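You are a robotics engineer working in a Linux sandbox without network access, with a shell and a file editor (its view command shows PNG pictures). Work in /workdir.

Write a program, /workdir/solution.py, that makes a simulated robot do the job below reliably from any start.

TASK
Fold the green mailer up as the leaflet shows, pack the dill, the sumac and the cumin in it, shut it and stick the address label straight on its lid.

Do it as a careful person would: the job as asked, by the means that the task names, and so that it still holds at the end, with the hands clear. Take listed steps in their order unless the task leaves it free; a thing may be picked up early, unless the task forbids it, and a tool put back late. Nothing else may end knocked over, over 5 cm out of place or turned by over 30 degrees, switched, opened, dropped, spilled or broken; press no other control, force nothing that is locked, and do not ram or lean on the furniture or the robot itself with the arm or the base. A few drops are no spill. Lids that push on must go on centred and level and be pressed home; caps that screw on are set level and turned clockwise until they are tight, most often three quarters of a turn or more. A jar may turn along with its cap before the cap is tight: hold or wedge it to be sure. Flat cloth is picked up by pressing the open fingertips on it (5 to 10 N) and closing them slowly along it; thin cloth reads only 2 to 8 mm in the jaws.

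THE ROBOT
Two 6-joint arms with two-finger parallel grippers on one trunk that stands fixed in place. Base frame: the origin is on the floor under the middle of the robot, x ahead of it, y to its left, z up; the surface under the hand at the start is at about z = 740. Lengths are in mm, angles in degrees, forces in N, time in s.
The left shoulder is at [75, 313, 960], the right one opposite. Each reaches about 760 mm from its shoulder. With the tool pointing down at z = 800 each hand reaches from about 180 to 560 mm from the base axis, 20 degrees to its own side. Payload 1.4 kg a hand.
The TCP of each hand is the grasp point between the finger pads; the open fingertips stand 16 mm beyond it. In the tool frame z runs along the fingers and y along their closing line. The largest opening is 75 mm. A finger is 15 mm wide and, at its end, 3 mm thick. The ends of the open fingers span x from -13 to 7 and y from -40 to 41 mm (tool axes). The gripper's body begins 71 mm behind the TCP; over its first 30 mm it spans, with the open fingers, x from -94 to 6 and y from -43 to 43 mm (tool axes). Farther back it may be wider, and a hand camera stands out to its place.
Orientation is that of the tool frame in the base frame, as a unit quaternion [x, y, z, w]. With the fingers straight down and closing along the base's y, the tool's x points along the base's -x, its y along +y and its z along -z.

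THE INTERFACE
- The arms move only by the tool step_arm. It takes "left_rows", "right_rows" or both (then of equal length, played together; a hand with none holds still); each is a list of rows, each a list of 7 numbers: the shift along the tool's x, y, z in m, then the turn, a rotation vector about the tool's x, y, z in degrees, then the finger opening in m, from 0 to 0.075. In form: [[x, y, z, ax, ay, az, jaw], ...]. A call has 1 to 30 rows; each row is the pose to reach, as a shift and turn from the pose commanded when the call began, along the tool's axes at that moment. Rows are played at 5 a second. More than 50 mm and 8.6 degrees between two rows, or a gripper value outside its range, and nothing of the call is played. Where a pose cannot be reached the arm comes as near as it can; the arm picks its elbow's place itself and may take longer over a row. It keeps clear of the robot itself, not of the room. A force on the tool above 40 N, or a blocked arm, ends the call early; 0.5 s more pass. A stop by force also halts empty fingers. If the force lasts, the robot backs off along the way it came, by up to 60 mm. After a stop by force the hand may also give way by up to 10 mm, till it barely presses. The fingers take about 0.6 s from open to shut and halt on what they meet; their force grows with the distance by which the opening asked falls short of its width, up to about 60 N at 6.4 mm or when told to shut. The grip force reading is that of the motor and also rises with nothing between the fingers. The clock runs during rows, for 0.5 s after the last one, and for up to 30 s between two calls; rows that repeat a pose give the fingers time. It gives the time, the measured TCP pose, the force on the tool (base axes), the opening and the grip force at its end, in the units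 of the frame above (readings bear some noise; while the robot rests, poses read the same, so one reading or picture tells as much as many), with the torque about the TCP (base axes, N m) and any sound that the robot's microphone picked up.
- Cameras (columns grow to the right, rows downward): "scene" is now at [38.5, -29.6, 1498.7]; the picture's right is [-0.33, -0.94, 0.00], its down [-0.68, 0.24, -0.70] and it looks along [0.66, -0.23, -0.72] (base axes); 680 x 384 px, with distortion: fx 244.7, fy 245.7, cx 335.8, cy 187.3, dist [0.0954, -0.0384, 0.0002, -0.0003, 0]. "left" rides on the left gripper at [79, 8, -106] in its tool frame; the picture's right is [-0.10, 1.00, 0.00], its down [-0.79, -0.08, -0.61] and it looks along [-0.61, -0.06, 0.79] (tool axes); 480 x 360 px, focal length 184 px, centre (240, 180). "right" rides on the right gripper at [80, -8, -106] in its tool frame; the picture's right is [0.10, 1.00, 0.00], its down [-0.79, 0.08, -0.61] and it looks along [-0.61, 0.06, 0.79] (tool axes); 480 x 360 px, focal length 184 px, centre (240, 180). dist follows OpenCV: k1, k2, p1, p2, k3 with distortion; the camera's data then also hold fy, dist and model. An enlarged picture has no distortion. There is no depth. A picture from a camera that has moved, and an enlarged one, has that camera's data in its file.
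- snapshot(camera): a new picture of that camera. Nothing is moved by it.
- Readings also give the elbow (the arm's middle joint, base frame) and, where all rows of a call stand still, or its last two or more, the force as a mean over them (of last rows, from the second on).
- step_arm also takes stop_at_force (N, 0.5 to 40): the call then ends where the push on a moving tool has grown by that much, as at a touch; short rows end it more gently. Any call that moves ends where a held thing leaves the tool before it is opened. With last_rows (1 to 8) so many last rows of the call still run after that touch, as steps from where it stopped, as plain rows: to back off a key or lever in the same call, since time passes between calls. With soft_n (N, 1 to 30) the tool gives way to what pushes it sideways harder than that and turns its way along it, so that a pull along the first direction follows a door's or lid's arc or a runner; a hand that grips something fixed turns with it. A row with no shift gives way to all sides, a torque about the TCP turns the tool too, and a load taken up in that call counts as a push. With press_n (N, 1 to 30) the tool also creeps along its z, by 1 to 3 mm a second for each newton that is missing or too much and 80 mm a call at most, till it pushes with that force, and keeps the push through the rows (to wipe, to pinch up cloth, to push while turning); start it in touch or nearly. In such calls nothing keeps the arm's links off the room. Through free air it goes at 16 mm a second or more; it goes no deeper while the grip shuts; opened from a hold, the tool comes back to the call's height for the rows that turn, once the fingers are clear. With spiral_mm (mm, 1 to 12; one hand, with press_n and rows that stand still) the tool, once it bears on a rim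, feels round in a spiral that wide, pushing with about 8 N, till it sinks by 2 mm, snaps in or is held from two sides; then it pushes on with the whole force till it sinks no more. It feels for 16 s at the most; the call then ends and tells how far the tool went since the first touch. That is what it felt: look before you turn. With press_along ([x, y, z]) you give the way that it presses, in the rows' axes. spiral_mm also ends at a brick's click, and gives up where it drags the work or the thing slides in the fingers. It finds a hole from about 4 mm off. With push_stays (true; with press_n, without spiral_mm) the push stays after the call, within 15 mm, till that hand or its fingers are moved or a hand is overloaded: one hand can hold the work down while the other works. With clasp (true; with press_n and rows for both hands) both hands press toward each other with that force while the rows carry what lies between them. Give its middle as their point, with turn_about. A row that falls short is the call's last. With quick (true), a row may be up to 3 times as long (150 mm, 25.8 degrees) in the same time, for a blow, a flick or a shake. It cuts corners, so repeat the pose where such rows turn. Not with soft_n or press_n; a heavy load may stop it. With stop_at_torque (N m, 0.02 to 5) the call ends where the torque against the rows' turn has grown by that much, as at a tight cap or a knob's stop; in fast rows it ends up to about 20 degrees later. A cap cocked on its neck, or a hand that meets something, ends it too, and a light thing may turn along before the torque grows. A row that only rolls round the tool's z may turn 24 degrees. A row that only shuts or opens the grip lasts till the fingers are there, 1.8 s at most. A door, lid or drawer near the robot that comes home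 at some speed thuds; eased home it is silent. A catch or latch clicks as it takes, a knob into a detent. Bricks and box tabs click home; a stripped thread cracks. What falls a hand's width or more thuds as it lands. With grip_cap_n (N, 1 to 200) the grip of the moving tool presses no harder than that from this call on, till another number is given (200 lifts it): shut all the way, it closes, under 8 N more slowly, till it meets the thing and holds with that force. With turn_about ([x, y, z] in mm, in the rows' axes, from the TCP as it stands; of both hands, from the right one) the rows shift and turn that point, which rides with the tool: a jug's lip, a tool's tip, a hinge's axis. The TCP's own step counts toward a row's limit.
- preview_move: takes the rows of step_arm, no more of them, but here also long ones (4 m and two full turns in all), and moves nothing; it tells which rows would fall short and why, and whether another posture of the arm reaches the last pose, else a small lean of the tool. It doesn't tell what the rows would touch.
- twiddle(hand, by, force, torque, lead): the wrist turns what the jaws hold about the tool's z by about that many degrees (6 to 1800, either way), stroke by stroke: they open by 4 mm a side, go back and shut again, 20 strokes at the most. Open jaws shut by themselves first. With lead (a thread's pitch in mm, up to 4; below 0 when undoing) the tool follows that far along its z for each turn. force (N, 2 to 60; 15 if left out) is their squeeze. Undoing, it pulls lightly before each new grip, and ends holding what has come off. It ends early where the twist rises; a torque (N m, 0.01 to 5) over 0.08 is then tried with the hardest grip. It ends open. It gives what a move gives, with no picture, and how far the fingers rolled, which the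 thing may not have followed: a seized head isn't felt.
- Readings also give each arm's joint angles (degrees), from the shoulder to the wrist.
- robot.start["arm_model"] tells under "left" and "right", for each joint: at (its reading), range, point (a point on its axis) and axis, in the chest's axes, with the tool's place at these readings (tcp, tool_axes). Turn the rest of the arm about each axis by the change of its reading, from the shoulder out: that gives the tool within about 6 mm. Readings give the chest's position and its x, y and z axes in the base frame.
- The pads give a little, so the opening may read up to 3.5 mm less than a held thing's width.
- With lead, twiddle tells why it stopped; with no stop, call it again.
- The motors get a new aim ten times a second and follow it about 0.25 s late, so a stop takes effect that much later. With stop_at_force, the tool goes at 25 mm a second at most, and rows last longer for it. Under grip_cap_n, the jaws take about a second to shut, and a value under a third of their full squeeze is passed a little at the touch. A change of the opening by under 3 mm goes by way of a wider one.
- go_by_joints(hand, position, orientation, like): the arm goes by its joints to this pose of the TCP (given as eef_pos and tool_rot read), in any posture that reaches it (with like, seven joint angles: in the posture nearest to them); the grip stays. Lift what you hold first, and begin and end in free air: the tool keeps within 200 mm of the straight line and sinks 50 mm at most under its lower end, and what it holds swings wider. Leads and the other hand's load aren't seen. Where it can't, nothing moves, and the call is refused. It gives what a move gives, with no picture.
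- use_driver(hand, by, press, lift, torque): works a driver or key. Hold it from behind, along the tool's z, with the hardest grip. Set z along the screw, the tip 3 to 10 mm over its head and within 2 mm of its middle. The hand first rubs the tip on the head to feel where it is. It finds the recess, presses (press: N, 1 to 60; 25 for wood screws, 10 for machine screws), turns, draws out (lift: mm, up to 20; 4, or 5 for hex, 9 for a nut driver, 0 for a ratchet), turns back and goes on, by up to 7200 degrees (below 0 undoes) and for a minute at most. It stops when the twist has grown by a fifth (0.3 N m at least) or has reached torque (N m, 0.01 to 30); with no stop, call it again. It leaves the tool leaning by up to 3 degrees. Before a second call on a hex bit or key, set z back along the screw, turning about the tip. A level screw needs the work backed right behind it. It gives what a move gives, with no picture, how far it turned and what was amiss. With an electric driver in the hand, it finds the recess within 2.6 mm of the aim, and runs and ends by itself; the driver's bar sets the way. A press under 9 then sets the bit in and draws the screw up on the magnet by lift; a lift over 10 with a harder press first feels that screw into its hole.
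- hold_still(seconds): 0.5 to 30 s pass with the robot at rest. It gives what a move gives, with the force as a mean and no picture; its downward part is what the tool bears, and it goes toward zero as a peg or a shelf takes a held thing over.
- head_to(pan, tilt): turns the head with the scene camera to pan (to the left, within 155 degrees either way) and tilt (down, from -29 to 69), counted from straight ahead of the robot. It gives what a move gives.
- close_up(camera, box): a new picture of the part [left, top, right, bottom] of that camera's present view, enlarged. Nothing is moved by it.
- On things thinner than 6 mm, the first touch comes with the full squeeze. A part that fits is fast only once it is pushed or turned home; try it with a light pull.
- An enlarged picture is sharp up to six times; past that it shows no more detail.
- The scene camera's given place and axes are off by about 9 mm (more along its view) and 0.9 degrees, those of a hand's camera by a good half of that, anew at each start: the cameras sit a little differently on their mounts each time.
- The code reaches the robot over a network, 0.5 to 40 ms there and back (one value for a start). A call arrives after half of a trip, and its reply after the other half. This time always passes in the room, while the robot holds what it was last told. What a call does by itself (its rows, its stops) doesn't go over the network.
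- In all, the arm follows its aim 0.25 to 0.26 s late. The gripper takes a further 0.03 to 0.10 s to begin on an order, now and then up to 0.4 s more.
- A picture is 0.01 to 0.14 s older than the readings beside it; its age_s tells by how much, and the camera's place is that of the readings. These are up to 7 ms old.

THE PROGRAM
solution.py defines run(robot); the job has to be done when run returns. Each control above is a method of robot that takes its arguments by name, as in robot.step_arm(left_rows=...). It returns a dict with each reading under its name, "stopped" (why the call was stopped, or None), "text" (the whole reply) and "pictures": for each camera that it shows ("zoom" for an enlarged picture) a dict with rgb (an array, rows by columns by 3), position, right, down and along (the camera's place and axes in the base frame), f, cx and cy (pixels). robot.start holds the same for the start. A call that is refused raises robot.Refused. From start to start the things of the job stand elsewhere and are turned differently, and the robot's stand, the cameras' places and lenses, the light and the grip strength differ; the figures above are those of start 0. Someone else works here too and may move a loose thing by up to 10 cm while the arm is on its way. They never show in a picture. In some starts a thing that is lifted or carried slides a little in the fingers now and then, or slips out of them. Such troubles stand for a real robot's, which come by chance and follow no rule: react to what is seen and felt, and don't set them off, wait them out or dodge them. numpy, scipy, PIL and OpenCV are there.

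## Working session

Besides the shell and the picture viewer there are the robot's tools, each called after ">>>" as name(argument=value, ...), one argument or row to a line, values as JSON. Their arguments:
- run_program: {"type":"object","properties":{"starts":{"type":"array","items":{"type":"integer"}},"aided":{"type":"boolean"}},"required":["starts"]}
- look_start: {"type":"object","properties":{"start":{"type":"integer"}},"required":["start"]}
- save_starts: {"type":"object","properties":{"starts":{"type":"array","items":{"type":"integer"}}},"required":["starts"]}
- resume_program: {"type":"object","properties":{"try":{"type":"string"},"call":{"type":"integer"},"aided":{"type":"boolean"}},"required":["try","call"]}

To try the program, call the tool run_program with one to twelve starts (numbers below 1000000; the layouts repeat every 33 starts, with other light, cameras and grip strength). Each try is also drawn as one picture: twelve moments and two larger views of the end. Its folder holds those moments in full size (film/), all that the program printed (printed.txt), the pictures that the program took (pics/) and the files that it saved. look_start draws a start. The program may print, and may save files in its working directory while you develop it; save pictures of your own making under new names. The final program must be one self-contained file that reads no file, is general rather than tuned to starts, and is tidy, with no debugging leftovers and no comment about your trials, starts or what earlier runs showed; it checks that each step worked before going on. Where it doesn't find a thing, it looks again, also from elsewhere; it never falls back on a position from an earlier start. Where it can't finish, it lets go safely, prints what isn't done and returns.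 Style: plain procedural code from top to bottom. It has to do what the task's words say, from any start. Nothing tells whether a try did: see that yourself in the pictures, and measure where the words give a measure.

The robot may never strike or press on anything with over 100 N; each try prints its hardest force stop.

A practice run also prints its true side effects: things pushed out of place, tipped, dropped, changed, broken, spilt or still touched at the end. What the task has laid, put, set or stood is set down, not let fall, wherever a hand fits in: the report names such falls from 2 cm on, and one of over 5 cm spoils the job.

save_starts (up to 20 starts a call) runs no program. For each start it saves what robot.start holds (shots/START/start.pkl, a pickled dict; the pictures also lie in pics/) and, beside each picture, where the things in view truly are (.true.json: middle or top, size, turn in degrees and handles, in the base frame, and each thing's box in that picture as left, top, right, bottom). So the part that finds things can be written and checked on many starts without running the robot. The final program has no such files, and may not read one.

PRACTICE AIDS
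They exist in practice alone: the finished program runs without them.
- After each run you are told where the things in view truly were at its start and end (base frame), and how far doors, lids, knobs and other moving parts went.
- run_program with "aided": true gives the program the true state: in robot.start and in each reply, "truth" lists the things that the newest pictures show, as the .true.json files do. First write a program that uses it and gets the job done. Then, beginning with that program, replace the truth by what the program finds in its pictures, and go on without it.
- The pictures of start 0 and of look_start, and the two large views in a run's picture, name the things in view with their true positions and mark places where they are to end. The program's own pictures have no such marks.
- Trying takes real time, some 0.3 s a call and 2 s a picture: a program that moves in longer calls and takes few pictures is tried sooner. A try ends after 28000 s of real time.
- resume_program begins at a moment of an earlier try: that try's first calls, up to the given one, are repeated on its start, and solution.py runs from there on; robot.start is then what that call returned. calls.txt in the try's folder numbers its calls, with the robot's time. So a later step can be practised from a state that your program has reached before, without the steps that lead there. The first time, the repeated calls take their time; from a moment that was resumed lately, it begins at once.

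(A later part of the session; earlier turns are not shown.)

```bash
cd /workdir && wc -l src/*.py && cat src/p1_arm.py
```

```text
  207 src/aids.py
  302 src/p1_arm.py
  298 src/p2_see.py
   26 src/p3_box.py
   38 src/p3_things.py
   88 src/p4_ready.py
  439 src/p5_fold.py
  246 src/p6_pack.py
  125 src/p7_label.py
 1769 total
"""Folds the green mailer, packs the three tins, shuts it and labels it.

Lengths are in mm, angles in degrees, forces in N. The box frame has its origin under the middle of
the mailer's base, X along the front wall to the robot's right, Y toward the lid and Z up.
"""
import re

import cv2
import numpy as np
from scipy.optimize import least_squares
from scipy.spatial.transform import Rotation

LEFT, RIGHT = HANDS = ("left", "right")
TABLE = 740.0
UP = np.array([0.0, 0.0, 1.0])
JOINTS = [0, 1, 3, 4, 5, 6]
TIP = 16.0
PLATFORM = np.array([160.0, 880.0])  # front and top of what the arms stand on
GIVE = np.array([0.16, 0.16, 0.16, 4.7, 4.7, 4.7])  # degrees a joint yields for each N m
STICK = np.array([0.1, 0.25, 0.14, 1.3, 0.6, 0.5])  # degrees a moving joint trails by friction
S = {"carrying": False, "clicks": 0}  # what is known of the robot and the things


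class Trouble(Exception):
    """A step of the job did not work."""


# ---------------------------------------------------------------- geometry

def sin(a):
    return np.sin(np.radians(a))


def cos(a):
    return np.cos(np.radians(a))


def unit(v):
    return np.asarray(v, float) / np.linalg.norm(v)


def wrap(a):
    return (a + 180) % 360 - 180


def cross(a, b):
    return np.array([a[1] * b[2] - a[2] * b[1], a[2] * b[0] - a[0] * b[2], a[0] * b[1] - a[1] * b[0]])


def turn(x, y, z):
    """The rotation matrix of a rotation vector."""
    return cv2.Rodrigues(np.radians([x, y, z]))[0]


def turn_of(R):
    return np.degrees(Rotation.from_matrix(R).as_rotvec())


def frame(place):
    """Origin and axes of a thing that lies on the table at (x, y, yaw)."""
    return np.array([place[0], place[1], TABLE]), turn(0, 0, place[2])


def to_world(P, place=None):
    o, R = frame(S["box"] if place is None else place)
    return o + np.asarray(P, float) @ R.T


def to_box(P, place=None):
    o, R = frame(S["box"] if place is None else place)
    return (np.asarray(P, float) - o) @ R


# ---------------------------------------------------------------- the arms

def arm_model(start, hand):
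    m = start["arm_model"][hand]
    C, o = np.array(start["chest axes"], float).T, np.array(start["chest position"], float)
    axes = Rotation.from_matrix(C @ np.array(m["tool_axes"]).T).as_matrix()
    return dict(at=np.array(m["at"])[JOINTS], range=np.array(m["range"])[JOINTS],
                point=np.array(m["point"])[JOINTS] @ C.T + o,
                axis=np.array([unit(a) for a in np.array(m["axis"])[JOINTS]]) @ C.T,
                tcp=C @ np.array(m["tcp"]) + o, axes=axes)


def chain(hand, q):
    """TCP, tool axes, joint points and joint axes as the motors tell them."""
    m = S["model"][hand]
    R, t, points, axes = np.eye(3), np.zeros(3), [], []
    for p, a, angle in zip(m["point"], m["axis"], q - m["at"]):
        points.append(R @ p + t)
        axes.append(R @ a)
        Q = turn(*(a * angle))
        t, R = t + R @ (p - Q @ p), R @ Q
    return R @ m["tcp"] + t, R @ m["axes"], np.array(points), np.array(axes)


def true_chain(hand, q, cal=None):
    """The same, corrected for joint offsets, sag and the place of the arm's foot."""
    cal = S["cal"][hand] if cal is None else cal
    p, R, points, axes = chain(hand, q)
    masses = np.array([(points[2] + points[3]) / 2, (points[3] + points[4]) / 2, points[5], p + R @ [-38, 0, -95]])
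    weights = np.array([0.98, 0.47, 0.4, 0.7]) * 9.81e-3
    q = q + cal[:6]
    for k, usual in enumerate((4.8, 0.3, 0.0)):
        lever = weights[k:] @ (masses[k:] - points[k + 2])
        q[k + 2] += cal[18 + k] * (lever[0] * axes[k + 2][1] - lever[1] * axes[k + 2][0] - usual)
    p, R, points, axes = chain(hand, q)
    G, foot = turn(*cal[9:12]), points[0]
    return foot + G @ (p - foot) + cal[6:9], G @ R, (points - foot) @ G.T + foot + cal[6:9], axes @ G.T


def solve(hand, tip, R, q):
    """Joint angles that bring the point between the fingertips to tip, and what is left of the error."""
    low, high = S["model"][hand]["range"].T + [[2], [-2]]
    low[2] = 15
    for _ in range(50):
        p, Q, points, axes = true_chain(hand, q)
        p = p + TIP * Q[:, 2]
        error = np.r_[tip - p, 150 * np.radians(turn_of(R @ Q.T))]
        if np.linalg.norm(error) < 0.1:
            break
        J = np.vstack([np.cross(axes, p - points).T, 150 * axes.T])
        d = np.degrees(np.linalg.solve(J.T @ J + 25 * np.eye(6), J.T @ error))
        q = np.clip(q + d * min(1, 15 / (np.abs(d).max() + 1e-9)), low, high)
    return q, np.linalg.norm(error)


def reach(hand, aim):
    """Joint angles for an aim, or None if the arm can't get there clear of the robot's own platform."""
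    d = aim[0] - S["model"][hand]["point"][0]
    for roll in (0, -80, 80):
        q, miss = solve(hand, aim[0], aim[1], np.array([np.degrees(np.arctan2(d[1], d[0])), 40, 90, 45, 90, roll]))
        p, R, points, axes = true_chain(hand, q)
        motor = points[4] + 80 * axes[4] * np.sign((points[5] - points[4]) @ axes[4])
        parts = np.vstack([points[3:], motor, p + R @ [88, 0, -118]])
        if miss < 1 and (np.linalg.norm(np.maximum(parts[:, ::2] - PLATFORM, 0), axis=1) > [62, 62, 62, 42, 36]).all():
            return q
    return None


def joints(hand):
    return np.array(S["reply"][hand + "_joint angles"], float)[JOINTS]


def reading(hand):
    reply = S["reply"]
    return np.array(reply[hand + "_eef_pos"], float), Rotation.from_quat(reply[hand + "_tool_rot"]).as_matrix()


def where(hand):
    """The point between the fingertips and the tool axes, as they truly are."""
    q = joints(hand)
    p, R = true_chain(hand, q)[:2]
    return p + TIP * R[:, 2] + reading(hand)[0] - chain(hand, q)[0], R


def opening(hand):
    return S["reply"][hand + "_opening"]


def force(hand):
    return np.array(S["reply"][hand + "_wrist_force"], float)


def take_over(hand, jaw):
    """Goes on from the measured pose, as the robot does after a stop."""
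    S["sent"][hand] = reading(hand)
    S["aim"][hand] = (*where(hand), jaw, np.zeros(3))
    S["q"][hand] = joints(hand)
    S["lead"][hand] = np.zeros(6)
    S["bias"][hand] = np.zeros(3)


def grip_axes(camera, lean_x=0, lean_y=0):
    """Tool axes in the box frame: the camera's side lies at that azimuth, the hand's top leans toward X and Y."""
    x = np.array([cos(camera), sin(camera), 0])
    return turn(-lean_y, lean_x, 0) @ np.column_stack([x, cross(-UP, x), -UP])


def pose(P, Q, jaw, push=(0, 0, 0), place=None):
    """An aim for a hand, given in the box frame: fingertips at P, axes Q, and the force it is to exert."""
    o, R = frame(S["box"] if place is None else place)
    return o + R @ np.asarray(P, float), R @ Q, jaw, R @ np.asarray(push, float)


def changed(hand, shift=(0, 0, 0), jaw=None, push=None):
    """The hand's present aim, shifted along the box axes or with another opening or push."""
    tip, R, old_jaw, old_push = S["aim"][hand]
    B = frame(S["box"])[1]
    return (tip + B @ np.asarray(shift, float), R, old_jaw if jaw is None else jaw,
            old_push if push is None else B @ np.asarray(push, float))


def between(a, b, t):
    R = a[1] @ turn(*(turn_of(a[1].T @ b[1]) * t))
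    return a[0] + (b[0] - a[0]) * t, R, a[2] + (b[2] - a[2]) * t, a[3] + (b[3] - a[3]) * t


def rows_needed(a, b, step):
    angle = np.linalg.norm(turn_of(a[1].T @ b[1]))
    return int(np.ceil(max(0.5, np.linalg.norm(b[0] - a[0]) / step, angle / 6, np.linalg.norm(b[3] - a[3]) / 5)))


def command(hand, aim):
    """The pose to send so that the soft, sticky arm comes to this aim."""
    tip, R, _, push = aim
    q, miss = solve(hand, tip + S["bias"][hand], R, S["q"][hand])
    note_miss(hand, tip, q, miss)
    if miss > 12:
        raise Trouble(f"a pose is out of the {hand} arm's reach")
    _, _, points, axes = true_chain(hand, q)
    S["lead"][hand] = np.clip(S["lead"][hand] + np.clip(2 * (q - S["q"][hand]), -1.2, 1.2), -STICK, STICK)
    S["q"][hand] = q
    return chain(hand, q + S["lead"][hand] + GIVE * (np.cross(axes, tip - points) @ push) / 1000)[:2]


def send(plan, hands, options):
    """Sends the first rows of a plan in one call. Gives the rows that are left."""
    first, sent = plan[0], S["sent"]
    n = 1 + int(max(max(np.linalg.norm(first[hand][0] - sent[hand][0]) / 49,
                        np.linalg.norm(turn_of(sent[hand][1].T @ first[hand][1])) / 8.5) for hand in hands))
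    plan = [{hand: between((*sent[hand], first[hand][2], 0), first[hand], (i + 1) / n) for hand in hands}
            for i in range(n)] + plan[1:]
    call = {}
    for hand in hands:
        p0, R0 = sent[hand]
        call[hand + "_rows"] = [[*(R0.T @ (p - p0) / 1000), *turn_of(R0.T @ R), float(np.clip(jaw, 0, 75)) / 1000]
                                for p, R, jaw, _ in (row[hand] for row in plan[:30])]
        sent[hand] = plan[:30][-1][hand][:2]
    reply = S["reply"] = S["robot"].step_arm(**call, **options)
    S["clicks"] += reply["text"].count("click")
    note_reply(reply)
    if not reply["stopped"] and "out of reach" not in reply["text"]:
        return plan[30:]
    slipped = re.search(r"row (\d+).*held thing left", reply["stopped"] or "")
    for hand in hands:
        sent[hand] = reading(hand)
    if slipped and not S["carrying"]:
        return plan[int(slipped[1]):] or plan[-1:]
    for hand in hands:
        take_over(hand, plan[:30][-1][hand][2])
    raise Trouble("a move was stopped")


def move(step=35, **options):
    """Takes the hands through lists of aims (left=, right=) together."""
    paths = {hand: options.pop(hand) for hand in HANDS if hand in options}
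    now, plan = {hand: S["aim"][hand] for hand in paths}, []
    last = {hand: (*S["sent"][hand], now[hand][2], 0) for hand in paths}
    for k in range(max(len(path) for path in paths.values())):
        goal = {hand: path[min(k, len(path) - 1)] for hand, path in paths.items()}
        n = max(rows_needed(now[hand], goal[hand], step) for hand in paths)
        for i in range(n):
            aims = {hand: between(now[hand], goal[hand], (i + 1) / n) for hand in paths}
            row = {hand: (*command(hand, aim), aim[2], 0) for hand, aim in aims.items()}
            parts = 1 + int(max(max(np.linalg.norm(row[hand][0] - last[hand][0]) / 49,
                                    np.linalg.norm(turn_of(last[hand][1].T @ row[hand][1])) / 8.5) for hand in paths))
            plan += [{hand: between(last[hand], row[hand], (j + 1) / parts) for hand in paths} for j in range(parts)]
            last = row
        now = goal
    for hand in paths:
        jaw = S["aim"][hand][2]
        for row in plan[:-1]:
            jaw = row[hand][2] if abs(row[hand][2] - jaw) > 3.1 else jaw
            row[hand] = (*row[hand][:2], jaw, 0)
    while plan:
        plan = send(plan, list(paths), options)
    S["aim"].update(now)


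def trim(hand, within=1.2):
    """Corrects what a hand in free air is still off its aim."""
    for _ in range(3):
        error = S["aim"][hand][0] - where(hand)[0]
        if np.abs(error).max() < within:
            break
        S["bias"][hand] = np.clip(S["bias"][hand] + 0.8 * error, -12, 12)
        move(**{hand: [S["aim"][hand]]})


def travel(**paths):
    """A move through free air."""
    for hand in paths:
        S["bias"][hand] = np.zeros(3)
    return move(step=45, **paths)


def swing(hand, aim):
    """A wide move through free air, along a straight line in the joints' angles that doesn't dip."""
    start, goal, path = S["q"][hand], reach(hand, aim), []
    if goal is None:
        raise Trouble(f"a pose is out of the {hand} arm's reach")
    for t in np.linspace(0, 1, 9)[1:-1]:
        p, R = true_chain(hand, start + (goal - start) * t)[:2]
        tip, straight = p + TIP * R[:, 2], between(S["aim"][hand], aim, t)
        path.append((np.r_[tip[:2], max(tip[2], straight[0][2])], R, *straight[2:]))
    travel(**{hand: path + [aim]})


def wait(seconds):
    S["reply"] = S["robot"].hold_still(seconds=seconds)
```

```bash
cd /workdir && cat src/p5_fold.py
```

```text
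# ---------------------------------------------------------------- folding

STOP = 136  # the creases of the walls go no farther


def fingertip(P, Q, push=(0, 0, 0), place=None):
    """An aim that puts the lowest corner of the shut fingertips at the height of P."""
    corners = np.array([(x, y, 0) for x in (-7, 5) for y in (-3, 3)]) @ Q.T
    return pose(np.asarray(P, float) - corners[:, 2].min() * UP, Q, 0, push, place)


def drag(goal):
    """Slides the mailer over the table with both hands' fingertips pressed on its side flaps."""
    held, none, down = S["box"], np.zeros(3), -10 * UP

    def aim(hand, place, gap=0, push=none):
        P = to_world([SIDE[hand] * 122, 0, 0], place)
        Q = own_axes(hand, 0, 12, -np.clip((P[0] - 390) / 8, 0, 22))
        return fingertip([0, 0, CARD + gap], Q, SQUARE.T @ push, [P[0], P[1], -90])

    travel(**{hand: [aim(hand, held, gap) for gap in (107, 12)] for hand in HANDS})
    move(step=6, **{hand: [aim(hand, held), aim(hand, held, 0, down)] for hand in HANDS})
    for _ in range(4):
        error, path = goal - S["box"], {}
        if (np.abs(error) < [3, 10, 2]).all():
            break
        for hand in HANDS:
            way = aim(hand, held + error)[0] - aim(hand, held)[0]
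            pull = 2.5 * way / max(np.linalg.norm(way), 12)
            path[hand] = [aim(hand, held + error * t, 0, down + pull) for t in (0, 0.33, 0.67, 1, 1)]
        move(step=10, **path)
        held, S["box"] = held + error, goal
        locate()
        log("dragged", S["box"] - goal)
    feet = {hand: np.r_[where(hand)[0][:2], S["aim"][hand][0][2]] for hand in HANDS}
    move(step=25, **{hand: [(feet[hand] + z * UP, S["aim"][hand][1], 0, push) for z, push in ((0, down), (4, none), (60, none))]
                     for hand in HANDS})
    locate()
    rq("off", *HANDS)


def edge_at(y):
    return S["edge"][0] + S["edge"][1] * y


def note_neighbours():
    """Notes the rims of the tins' board and of the label's feeder, between which the mailer is folded."""
    tins = find_tins()
    along = tins["cumin"] - tins["dill"]
    S["board"] = to_world(rectangle(260, 120, 30)[0], [*tins["sumac"][:2], np.degrees(np.arctan2(along[1], along[0]))])
    S["feeder"] = to_world(rectangle(120, 122, 30)[0] + [0, 47, 0], find_label())


def lane(x, left, right):
    """The y for the mailer's middle at x that leaves it so much room to the board and, if it can, to the feeder."""
    board, feeder = S["board"], S["feeder"]
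    most = (board[:, 1] - np.interp(np.abs(board[:, 0] - x - 10), [60, 75, 230, 240], [left, 140, 140, 0])).min()
    least = (feeder[:, 1] + np.interp(np.abs(feeder[:, 0] - x - 15), [85, right / 2, 260], [right, 150, 140])).max()
    return min(max(most, min(most + 30, least - 40)), max(least, 15), 130)


def berth(x, left, right):
    """A square place for the mailer, at x or as much farther as the table's edge asks."""
    x = max(x, edge_at(S["box"][1]) + 52)
    return np.array([x, lane(x, left, right), -90])


def square_blank():
    """Lays the blank square to the robot, with its front wall over the table's edge."""
    note_neighbours()
    x = max(min(edge_at(0) + 68, 345), edge_at(0) + 25)
    y = lane(x, 215, 222)
    goal = np.array([x + edge_at(y) - edge_at(0), y, -90 - np.degrees(S["edge"][1])])
    log("edge", S["edge"], "goal", goal)
    drag(goal)


def peak_for(rest):
    """How far a crease has to be bent and held to stay at rest."""
    return 18 + rest / 0.66


def lever_aim(angle, loaded, x=-52):
    """The left hand's slanted finger under the tuck flap, with the back wall at that angle."""
    fold = {"back": angle, "lid": loaded * np.interp(angle, [0, 25, 100], [0, 11, 6])}
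    P = on(fold, "tuck", [x, 200, -5 - 18 * max(0, cos(angle + 14))])
    for lean in range(0, 31, 3):
        aim = pose(P, grip_axes(-90, -55, -lean), 0, 1.5 * loaded * panel(fold, "tuck")[1][:, 2])
        q = reach(LEFT, aim)
        if q is not None and q[2] > 42 and q[3] < 83:
            break
    return aim


def lever_lid(start, peak, seconds=4):
    """Bends the back wall to peak by the tuck flap, lets it spring back and draws the finger out."""
    move(step=18, left=[lever_aim(angle, 1) for angle in np.linspace(start, peak, 9)])
    wait(seconds)
    rq("peak", *HANDS); peek(); scene_zoom(to_world([0, 50, 20]), 50); angs()
    low = 0.66 * (peak - 18) - 10
    move(step=25, left=[lever_aim(angle, 0) for angle in np.linspace(peak, low, 6)] + [lever_aim(low, 0, -150)])


def flap_pin(z, push=0):
    """Both right fingertips over the right side flap, well behind the table's edge."""
    y = np.clip(edge_at(S["box"][1]) - S["box"][0] + 52, 16, 28)
    return pose([176, y, CARD + z], grip_axes(-90, 0, np.interp(S["box"][0], [270, 290], [3, 0])), 20, -push * UP)


def raise_lid():
    """Tips the blank over the table's edge, gets a finger under the tuck flap and lifts the back wall by it."""
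    edge = edge_at(S["box"][1]) - S["box"][0]
    spot, press = np.array([25, max(edge - 22, -91), CARD]), grip_axes(0, 5, 18 if S["box"][0] < 330 else 0)
    beside = lever_aim(16, 0, -150)
    travel(right=[fingertip(spot + z * UP, press) for z in (60, 10)],
           left=[(beside[0] + 70 * UP, *beside[1:]), beside])
    trim(RIGHT)
    move(step=2.5, right=[fingertip(spot, press), fingertip(spot + [0, 1, -0.38 * (edge - spot[1])], press)])
    rq("tipped", RIGHT)
    move(step=25, left=[lever_aim(16, 0)])
    move(step=5, right=[fingertip(spot + 14 * UP, press)])
    travel(right=[changed(RIGHT, [20, 20, 40]), flap_pin(70), flap_pin(14)])
    move(step=6, right=[flap_pin(0), flap_pin(0, 21)])
    locate()
    rq("pinned", *HANDS)
    lever_lid(20, 90)
    move(step=20, right=[changed(RIGHT, push=(0, 0, 0)), changed(RIGHT, [0, 0, 70], push=(0, 0, 0))])
    locate()
    rq("raised", *HANDS)


def move_back():
    drag(berth(min(372, edge_at(0) + 140), 215, 222))


def wall_grip(x, tilt, angle, jaw, lean, push=(0, 0, 0), out=0):
    """A hand on the front wall, which stands at angle to the table while the base is tipped back by tilt."""
    crease = np.array([x, 46.5 - 93 * cos(tilt), CARD / 2 + 93 * sin(tilt)])
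    Q = turn(90 - angle, 0, 0) @ grip_axes(0 if lean > 0 else 180, lean)
    return pose(crease + 24 * np.array([0, -cos(angle), sin(angle)]) - out * Q[:, 2], Q, jaw, push)


def raise_front():
    """Presses the lid down, which lifts the front wall off the table, takes that wall and folds it up."""
    tilt, press = S["fold"]["back"], own_axes(LEFT, -20, 20, -15)
    lid = [fingertip(on({"back": angle}, "lid", [-25, 128, CARD + gap]), press)
           for angle, gap in ((tilt, 60), (tilt, 14), *((a, 1) for a in np.linspace(tilt, 0, 5)))]
    travel(left=lid[:2], right=[pose([120, -70, 190], grip_axes(0, 10, -20), 70)])
    move(step=10, left=lid[2:] + [fingertip([-25, 128, CARD], press, -8 * UP)])
    rq("pressed", LEFT); peek()
    start = max(tilt, 56)
    grip = wall_grip(40, tilt, tilt, 70, 5)[0], wall_grip(40, tilt, start, 70, 5)[1], 70, np.zeros(3)
    travel(right=[(grip[0] - 55 * grip[1][:, 2], *grip[1:])])
    move(step=15, right=[grip])
    move(right=[changed(RIGHT, jaw=jaw) for jaw in (50, 30, 15, 0, 0)])
    rq("gripped", *HANDS); peek()
    move(step=25, left=[fingertip([-25, 128, CARD], press), fingertip([-60, 120, 60], press), fingertip([-190, 60, 110], press)])
    move(step=10, right=[wall_grip(40, tilt * (1 - t), start + (80 - start) * t, 0, 5, -5 * t * UP) for t in np.linspace(0.1, 1, 6)])
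    rq("down", RIGHT)
    slide(RIGHT, berth(372, 215, 222), 5)
    move(right=[wall_grip(40, 0, angle, 0, 5, -9 * UP) for angle in (85, 95, 105, 110)])
    wait(3)
    rq("over", RIGHT); peek()
    move(right=[wall_grip(40, 0, angle, 0, 5, -4 * UP) for angle in (100, 85, 75)])
    move(right=[wall_grip(40, 0, 75, jaw, 5) for jaw in (30, 60)] + [wall_grip(40, 0, 75, 60, 5, out=45)])
    locate()
    rq("let", RIGHT)


def touching(P, normal, Q, push=0):
    """An aim that brings the shut fingertips against a panel at its point P and pushes along the normal."""
    corners = np.array([(x, y, 0) for x in (-7, 5) for y in (-3, 3)]) @ Q.T
    return pose(P - (corners @ normal).max() * normal, Q, 0, push * normal)


def crease_front():
    """The left hand pins the base while the right lays the front wall far over it."""
    spot, pin, Q = np.array([-35, 16, CARD]), own_axes(LEFT, -90, 30, -8), own_axes(RIGHT, 0, 30, -8)

    def aim(angle, push, gap=0):
        fold = {"front": angle}
        return touching(on(fold, "front", [30, -87, -gap]), panel(fold, "front")[1][:, 2], Q, push)

    start, peak = S["fold"]["front"], STOP + 6
    behind = aim(start, 0, 22)
    travel(left=[fingertip(spot + z * UP, pin) for z in (90, 14)], right=[(behind[0] + 70 * UP, *behind[1:]), behind])
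    move(step=5, left=[fingertip(spot, pin), fingertip(spot, pin, -19 * UP)])
    rq("pinned", *HANDS)
    move(step=10, right=[aim(a, np.interp(a, [start, 110], [0, 5.5])) for a in np.linspace(start, peak, 10)])
    wait(4)
    rq("creased", *HANDS); peek()
    move(step=15, right=[aim(a, 0) for a in np.linspace(peak, 80, 5)] + [aim(80, 0, 10)])
    move(step=25, left=[fingertip(spot + d, pin) for d in ([0, 0, 0], [0, 0, 65], [-150, -20, 110])],
         right=[changed(RIGHT, d) for d in ([0, 0, 0], [20, 0, 70], [120, 20, 90])])
    locate()
    rq("let", *HANDS)


def crease_back():
    """The right hand holds the right flap down while the left lays the lid far over the base."""
    start = S["fold"]["back"] - 10
    beside = lever_aim(start, 0, -150)
    travel(right=[flap_pin(107), flap_pin(14)], left=[raised(beside, 30), beside])
    move(step=6, right=[flap_pin(0), flap_pin(0, 21)])
    move(step=25, left=[lever_aim(start, 0)])
    rq("held", *HANDS)
    lever_lid(start + 5, STOP + 5, 8)
    see("back")
    move(step=35, right=[flap_pin(0), flap_pin(60), pose([185, -50, 110], grip_axes(-90), 20)],
         left=[pose([-190, y, z], own_axes(LEFT, camera, lean, -12), 0) for y, z, camera, lean in ((95, 145, -90, 42), (35, 135, -80, 35), (-50, 110, -60, 20))])
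    locate()
    rq("let", *HANDS); see("back")


def front_grip(hand, angle, jaw, x=60, z=26, push=0):
    """A hand astride the front wall, which stands at angle."""
    return pose([SIDE[hand] * x, -46.5 - z * cos(angle), z], own_axes(hand, 0, 28, angle - 90), jaw, -push * UP)


def hold_front(hand, angle, x=60, z=26):
    """Takes the front wall and presses the mailer on the table with it."""
    travel(**{hand: [front_grip(hand, angle, 45, x + 25, 100), front_grip(hand, angle, 45, x + 12, 62)]})
    move(step=15, **{hand: [front_grip(hand, angle, 45, x, z)]})
    trim(hand)
    move(**{hand: [front_grip(hand, angle, jaw, x, z) for jaw in (25, 10, 0, 0)] + [front_grip(hand, angle, 0, x, z, 10)]})
    locate()
    rq("hold", hand)


def let_go(hand):
    move(**{hand: [changed(hand, push=(0, 0, 0))] + [changed(hand, jaw=jaw, push=(0, 0, 0)) for jaw in (20, 40, 40)]})
    move(step=25, **{hand: [changed(hand, [SIDE[hand] * x, 0, z]) for x, z in ((15, 50), (80, 80))]})


# How the pushing hand is held (camera, lean outward, lean to the lid) as an ear turns from -10 to 150 degrees.
EAR_TOOL = {"back": [(-90, 38, 8), (-90, 42, -5), (-85, 42, -24), (-40, 37, -27), (-5, 33, -24), (0, 28, -24)],
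            "front": [(10, 22, -18), (10, 28, -15), (0, 32, -14), (0, 36, -8), (0, 38, 0), (0, 38, 0)]}


def ear_aim(hand, wall, angle, push=0, gap=0):
    name = f"{hand} {wall} ear"
    fold = {wall: S["fold"][wall], name: angle}
    tool = [np.interp(angle, np.linspace(-10, 150, 6), column) for column in np.transpose(EAR_TOOL[wall])]
    out, y = (118, 62) if wall == "back" else (np.interp(angle, [10, 50, 100, 140], [118, 126, 126, 120]), -60)
    P = on(fold, name, [SIDE[hand] * out, y, -gap])
    return touching(P, panel(fold, name)[1][:, 2], own_axes(hand, *tool), push)


def fold_ear(hand, wall):
    start, peak = S["fold"].get(f"{hand} {wall} ear", 0), 158 if wall == "back" else 150
    behind = ear_aim(hand, wall, start, gap=20)
    out = to_world([SIDE[hand] * 12, 0, 0]) - to_world([0, 0, 0])
    travel(**{hand: [(behind[0] + out - back * behind[1][:, 2], *behind[1:]) for back in (90, 25)] + [behind]})
    trim(hand)
    rq("behind", hand)
    move(step=10, **{hand: [ear_aim(hand, wall, a, 1.5 if wall == "back" else 2.3) for a in np.linspace(start, 86, 6)]})
    rq("half", hand); peek()
    move(step=10, **{hand: [ear_aim(hand, wall, a, 1.5) for a in np.linspace(86, peak, 6)[1:]]})
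    wait(3)
    rq("peak", *HANDS); peek()
    move(step=20, **{hand: [ear_aim(hand, wall, a) for a in np.linspace(peak, 70, 4)]})
    move(step=30, **{hand: [changed(hand, [SIDE[hand] * x, 0, z]) for x, z in ((30, 10), (70, 80))]})
    locate()
    rq("let", hand)


def other(hand):
    return LEFT if hand == RIGHT else RIGHT


def carried(hand, place, lift=0, push=0):
    """The aim of the hand that holds the mailer, with the mailer at another place."""
    tip, R = S["aim"][hand][:2]
    return pose(to_box(tip) + lift * UP, frame(S["box"])[1].T @ R, 0, -push * UP, place)


def slide(hand, place, push, lift=0):
    """Takes the mailer to a place with the hand that holds it, if it isn't near it yet."""
    if (np.abs(place - S["box"]) > [20, 10, 4]).any():
        ways = (S["box"], 0, 0), (S["box"], lift, 0), (place, lift, 0), (place, 0, 0), (place, 0, push)
        move(step=12, **{hand: [carried(hand, *way) for way in ways]})
        S["box"] = place
        locate()


def left_ears():
    hold_front(RIGHT, 80)
    slide(RIGHT, berth(375, 215, 222), 10)
    for wall in ("back", "front"):
        fold_ear(LEFT, wall)
    let_go(RIGHT)
    locate()


def right_ears():
    hold_front(LEFT, 80)
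    slide(LEFT, berth(380, 212, 280), 10, 25)
    for wall in ("back", "front"):
        fold_ear(RIGHT, wall)


def end_grip(hand, jaw, y, z, lean=33, push=0):
    """A hand astride the mailer's end."""
    return pose([SIDE[hand] * 89.5, y, z], own_axes(hand, -90, 0, -lean), jaw, -push * UP)


def hold_ears():
    """Takes both ears of the right end in one pinch and draws them down, which stands both walls upright."""
    hand = RIGHT
    move(left=[front_grip(LEFT, 89, 0, push=10)])
    travel(right=[end_grip(hand, 40, -25, 100), end_grip(hand, 40, 8, 55)])
    locate()
    move(step=15, right=[end_grip(hand, 40, 23, 28)])
    trim(hand)
    move(right=[end_grip(hand, jaw, 23, 28) for jaw in (20, 8, 0, 0, 0)], grip_cap_n=5)
    rq("one", hand); see("back")
    move(step=4, right=[end_grip(hand, 0, 19, 16)])
    wait(2)
    rq("drawn", hand); see("back")
    for _ in range(3):
        move(step=6, right=[changed(hand, jaw=34, push=(0, 0, 0)), end_grip(hand, 34, 10, 18, 30), end_grip(hand, 34, 5, 13, 30)])
        trim(hand)
        rq("astride", hand); see("back")
        move(right=[end_grip(hand, jaw, 5, 13, 30) for jaw in (15, 5, 0, 0, 0)])
        rq("both", hand); see("back")
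        move(step=3, right=[end_grip(hand, 0, 3, 6), end_grip(hand, 0, 3, 5)])
        rq("drawn", hand); see("back")
        if to_box(where(hand)[0])[2] < 12:
            break
    move(right=[end_grip(hand, jaw, 3, 6, push=4) for jaw in (0, 0)], grip_cap_n=200)
    let_go(LEFT)
    locate()
    rq("held", hand); see("back", "front")


def side_aim(hand, P, lean, jaw, push=(0, 0)):
    """The hand at a side wall with the tip of its upper finger at P, which is given as (outward, up)."""
    Q = own_axes(hand, -90, lean, -np.interp(lean, [0, 37, 50], [24, 22, 10]))
    across = Q[:, 1] * np.sign(Q[0, 1]) * SIDE[hand]
    return pose([SIDE[hand] * P[0], -12, P[1]] + across * jaw / 2, Q, jaw, [SIDE[hand] * push[0], 0, push[1]])


def flap_aim(hand, angle, load):
    """The upper finger under the straight side flap, which stands at angle."""
    radius = np.interp(angle, [12, 40], [96, 76])
    P = np.array([93, 1.4]) + radius * np.array([cos(angle), sin(angle)]) + 4 * np.array([sin(angle), -cos(angle)])
    P[1] = max(P[1], 6)
    return side_aim(hand, P, 50, np.interp(angle, [20, 75], [0, 56]), load * np.array([-sin(angle), cos(angle)]))


def roll_aim(hand, roll, load):
    """The upper finger on the inner wall, rolled over by that angle, and the lower one beside the outer wall."""
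    knots = [0, 30, 60, 90, 120, 150]
    out, lean, jaw = (np.interp(roll, knots, v) for v in ([189, 189, 189, 190, 195, 202], [50, 50, 46, 37, 21, 6], [56, 62, 67, 61, 52, 37]))
    fold = {"right outer": 90, "right top": min(roll, 90), "right inner": max(roll - 90, 0)}
    P = on(fold, "right inner", [out, 0, -np.interp(roll, [0, 40], [2, 0])])[::2]
    return side_aim(hand, P, lean, jaw, load * np.array([-max(cos(roll), 0), -sin(roll)]))


def raised(aim, height):
    return (aim[0] + height * UP, *aim[1:])


def roll_side(hand, place):
    """The other hand lifts the mailer and takes it to place, while this one raises the side flap and rolls it in."""
    holder, height = other(hand), 70
    tip, R = carried(holder, place)[:2]
    move(step=20, **{holder: [carried(holder, S["box"]), carried(holder, S["box"], 20), carried(holder, place, height + 3)]})
    S["box"] = place
    tilt = turn(*to_world([0, -3 * SIDE[holder], 0]) - to_world([0, 0, 0]))
    travel(**{hand: [raised(side_aim(hand, P, lean, 0), height) for P, lean in (((215, 60), 40), ((228, 15), 50), ((228, -14), 50))]})
    rq("lifted", *HANDS)
    move(step=15, **{hand: [raised(flap_aim(hand, 0, 0), height - 20)]})
    move(step=10, **{holder: [(tip + height * UP, tilt @ R, 0, np.zeros(3))], hand: [raised(flap_aim(hand, 12, 1.5), height)]})
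    rq("under", *HANDS); peek((SIDE[hand] * 100, 0, 60), 130)
    steps = list(zip(np.linspace(20, 90, 8), height * np.array([1, 1, 0.8, 0.6, 0.4, 0.2, 0.05, 0])))
    move(step=12, **{hand: [raised(flap_aim(hand, a, 1.5), z) for a, z in steps],
                     holder: [(tip + z * UP, tilt @ R, 0, -4 * UP * (z == 0)) for a, z in steps]})
    locate()
    rq("up", *HANDS); see("back", "front")
    clicks = S["clicks"]
    move(step=6, **{hand: [roll_aim(hand, 0, 1.5)] + [roll_aim(hand, r, np.interp(r, [100, 150], [3.2, 0])) for r in np.linspace(0, 150, 16)]})
    rq("rolled", *HANDS); peek((SIDE[hand] * 80, 0, 40), 90)
    for attempt in range(3):
        lock_side(hand, (9.3, 8.6, 10)[attempt], clicks)
        if S["clicks"] > clicks:
            break
    move(**{hand: [changed(hand, jaw=jaw, push=(0, 0, 0)) for jaw in (12, 20, 30)]})
    rq("open", hand); peek((SIDE[hand] * 80, 0, 40), 90); see("back", "front")
    if S["clicks"] == clicks:
        raise Trouble(f"the {hand} side did not click")


def lock_side(hand, jaw, clicks):
    """Pinches the side's walls together at their foot, where the tab can't wedge, and draws the tab down into its slot."""
    move(step=4, **{hand: [side_aim(hand, (62, 11), 5, 36)]})
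    trim(hand, 2)
    rq("low", hand); peek((SIDE[hand] * 80, 0, 40), 90)
    move(step=1.5, **{hand: [side_aim(hand, (84.5, 10), 0, jaw)] * 3})
    rq("pinched", hand); peek((SIDE[hand] * 80, 0, 40), 90)
    for z, push in ((6, 4), (5, 12)):
        if S["clicks"] == clicks and opening(hand) < 12:
            move(step=2, **{hand: [side_aim(hand, (84.5, z), 0, jaw, (0, -push))]})
            rq("press", hand); peek((SIDE[hand] * 80, 0, 40), 90)


def roll_left():
    roll_side(LEFT, S["box"])


def leave_end(hand):
    """Opens the fingers and lifts them off the mailer's end."""
    move(**{hand: [changed(hand, jaw=jaw, push=(0, 0, 0)) for jaw in (10, 20, 30, 30)]})
    move(step=25, **{hand: [changed(hand, d) for d in ([0, -22, 55], [SIDE[hand] * 40, -35, 85])]})


def change_hands():
    locate()
    move(step=8, left=[end_grip(LEFT, 30, -4, 14)])
    trim(LEFT)
    move(left=[end_grip(LEFT, jaw, -4, 14) for jaw in (20, 10, 0, 0)])
    leave_end(RIGHT)
    locate()
    rq("changed", *HANDS); see("back", "front")


def roll_right():
    roll_side(RIGHT, berth(395, 140, 305))


def free_box():
    leave_end(RIGHT)
    slide(LEFT, berth(400, 140, 150), 0)
    leave_end(LEFT)
    travel(left=[parked(LEFT)], right=[parked(RIGHT)])
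    locate()
    peek(); see("back", "front", "left inner", "right inner"); log(true_angles())
```

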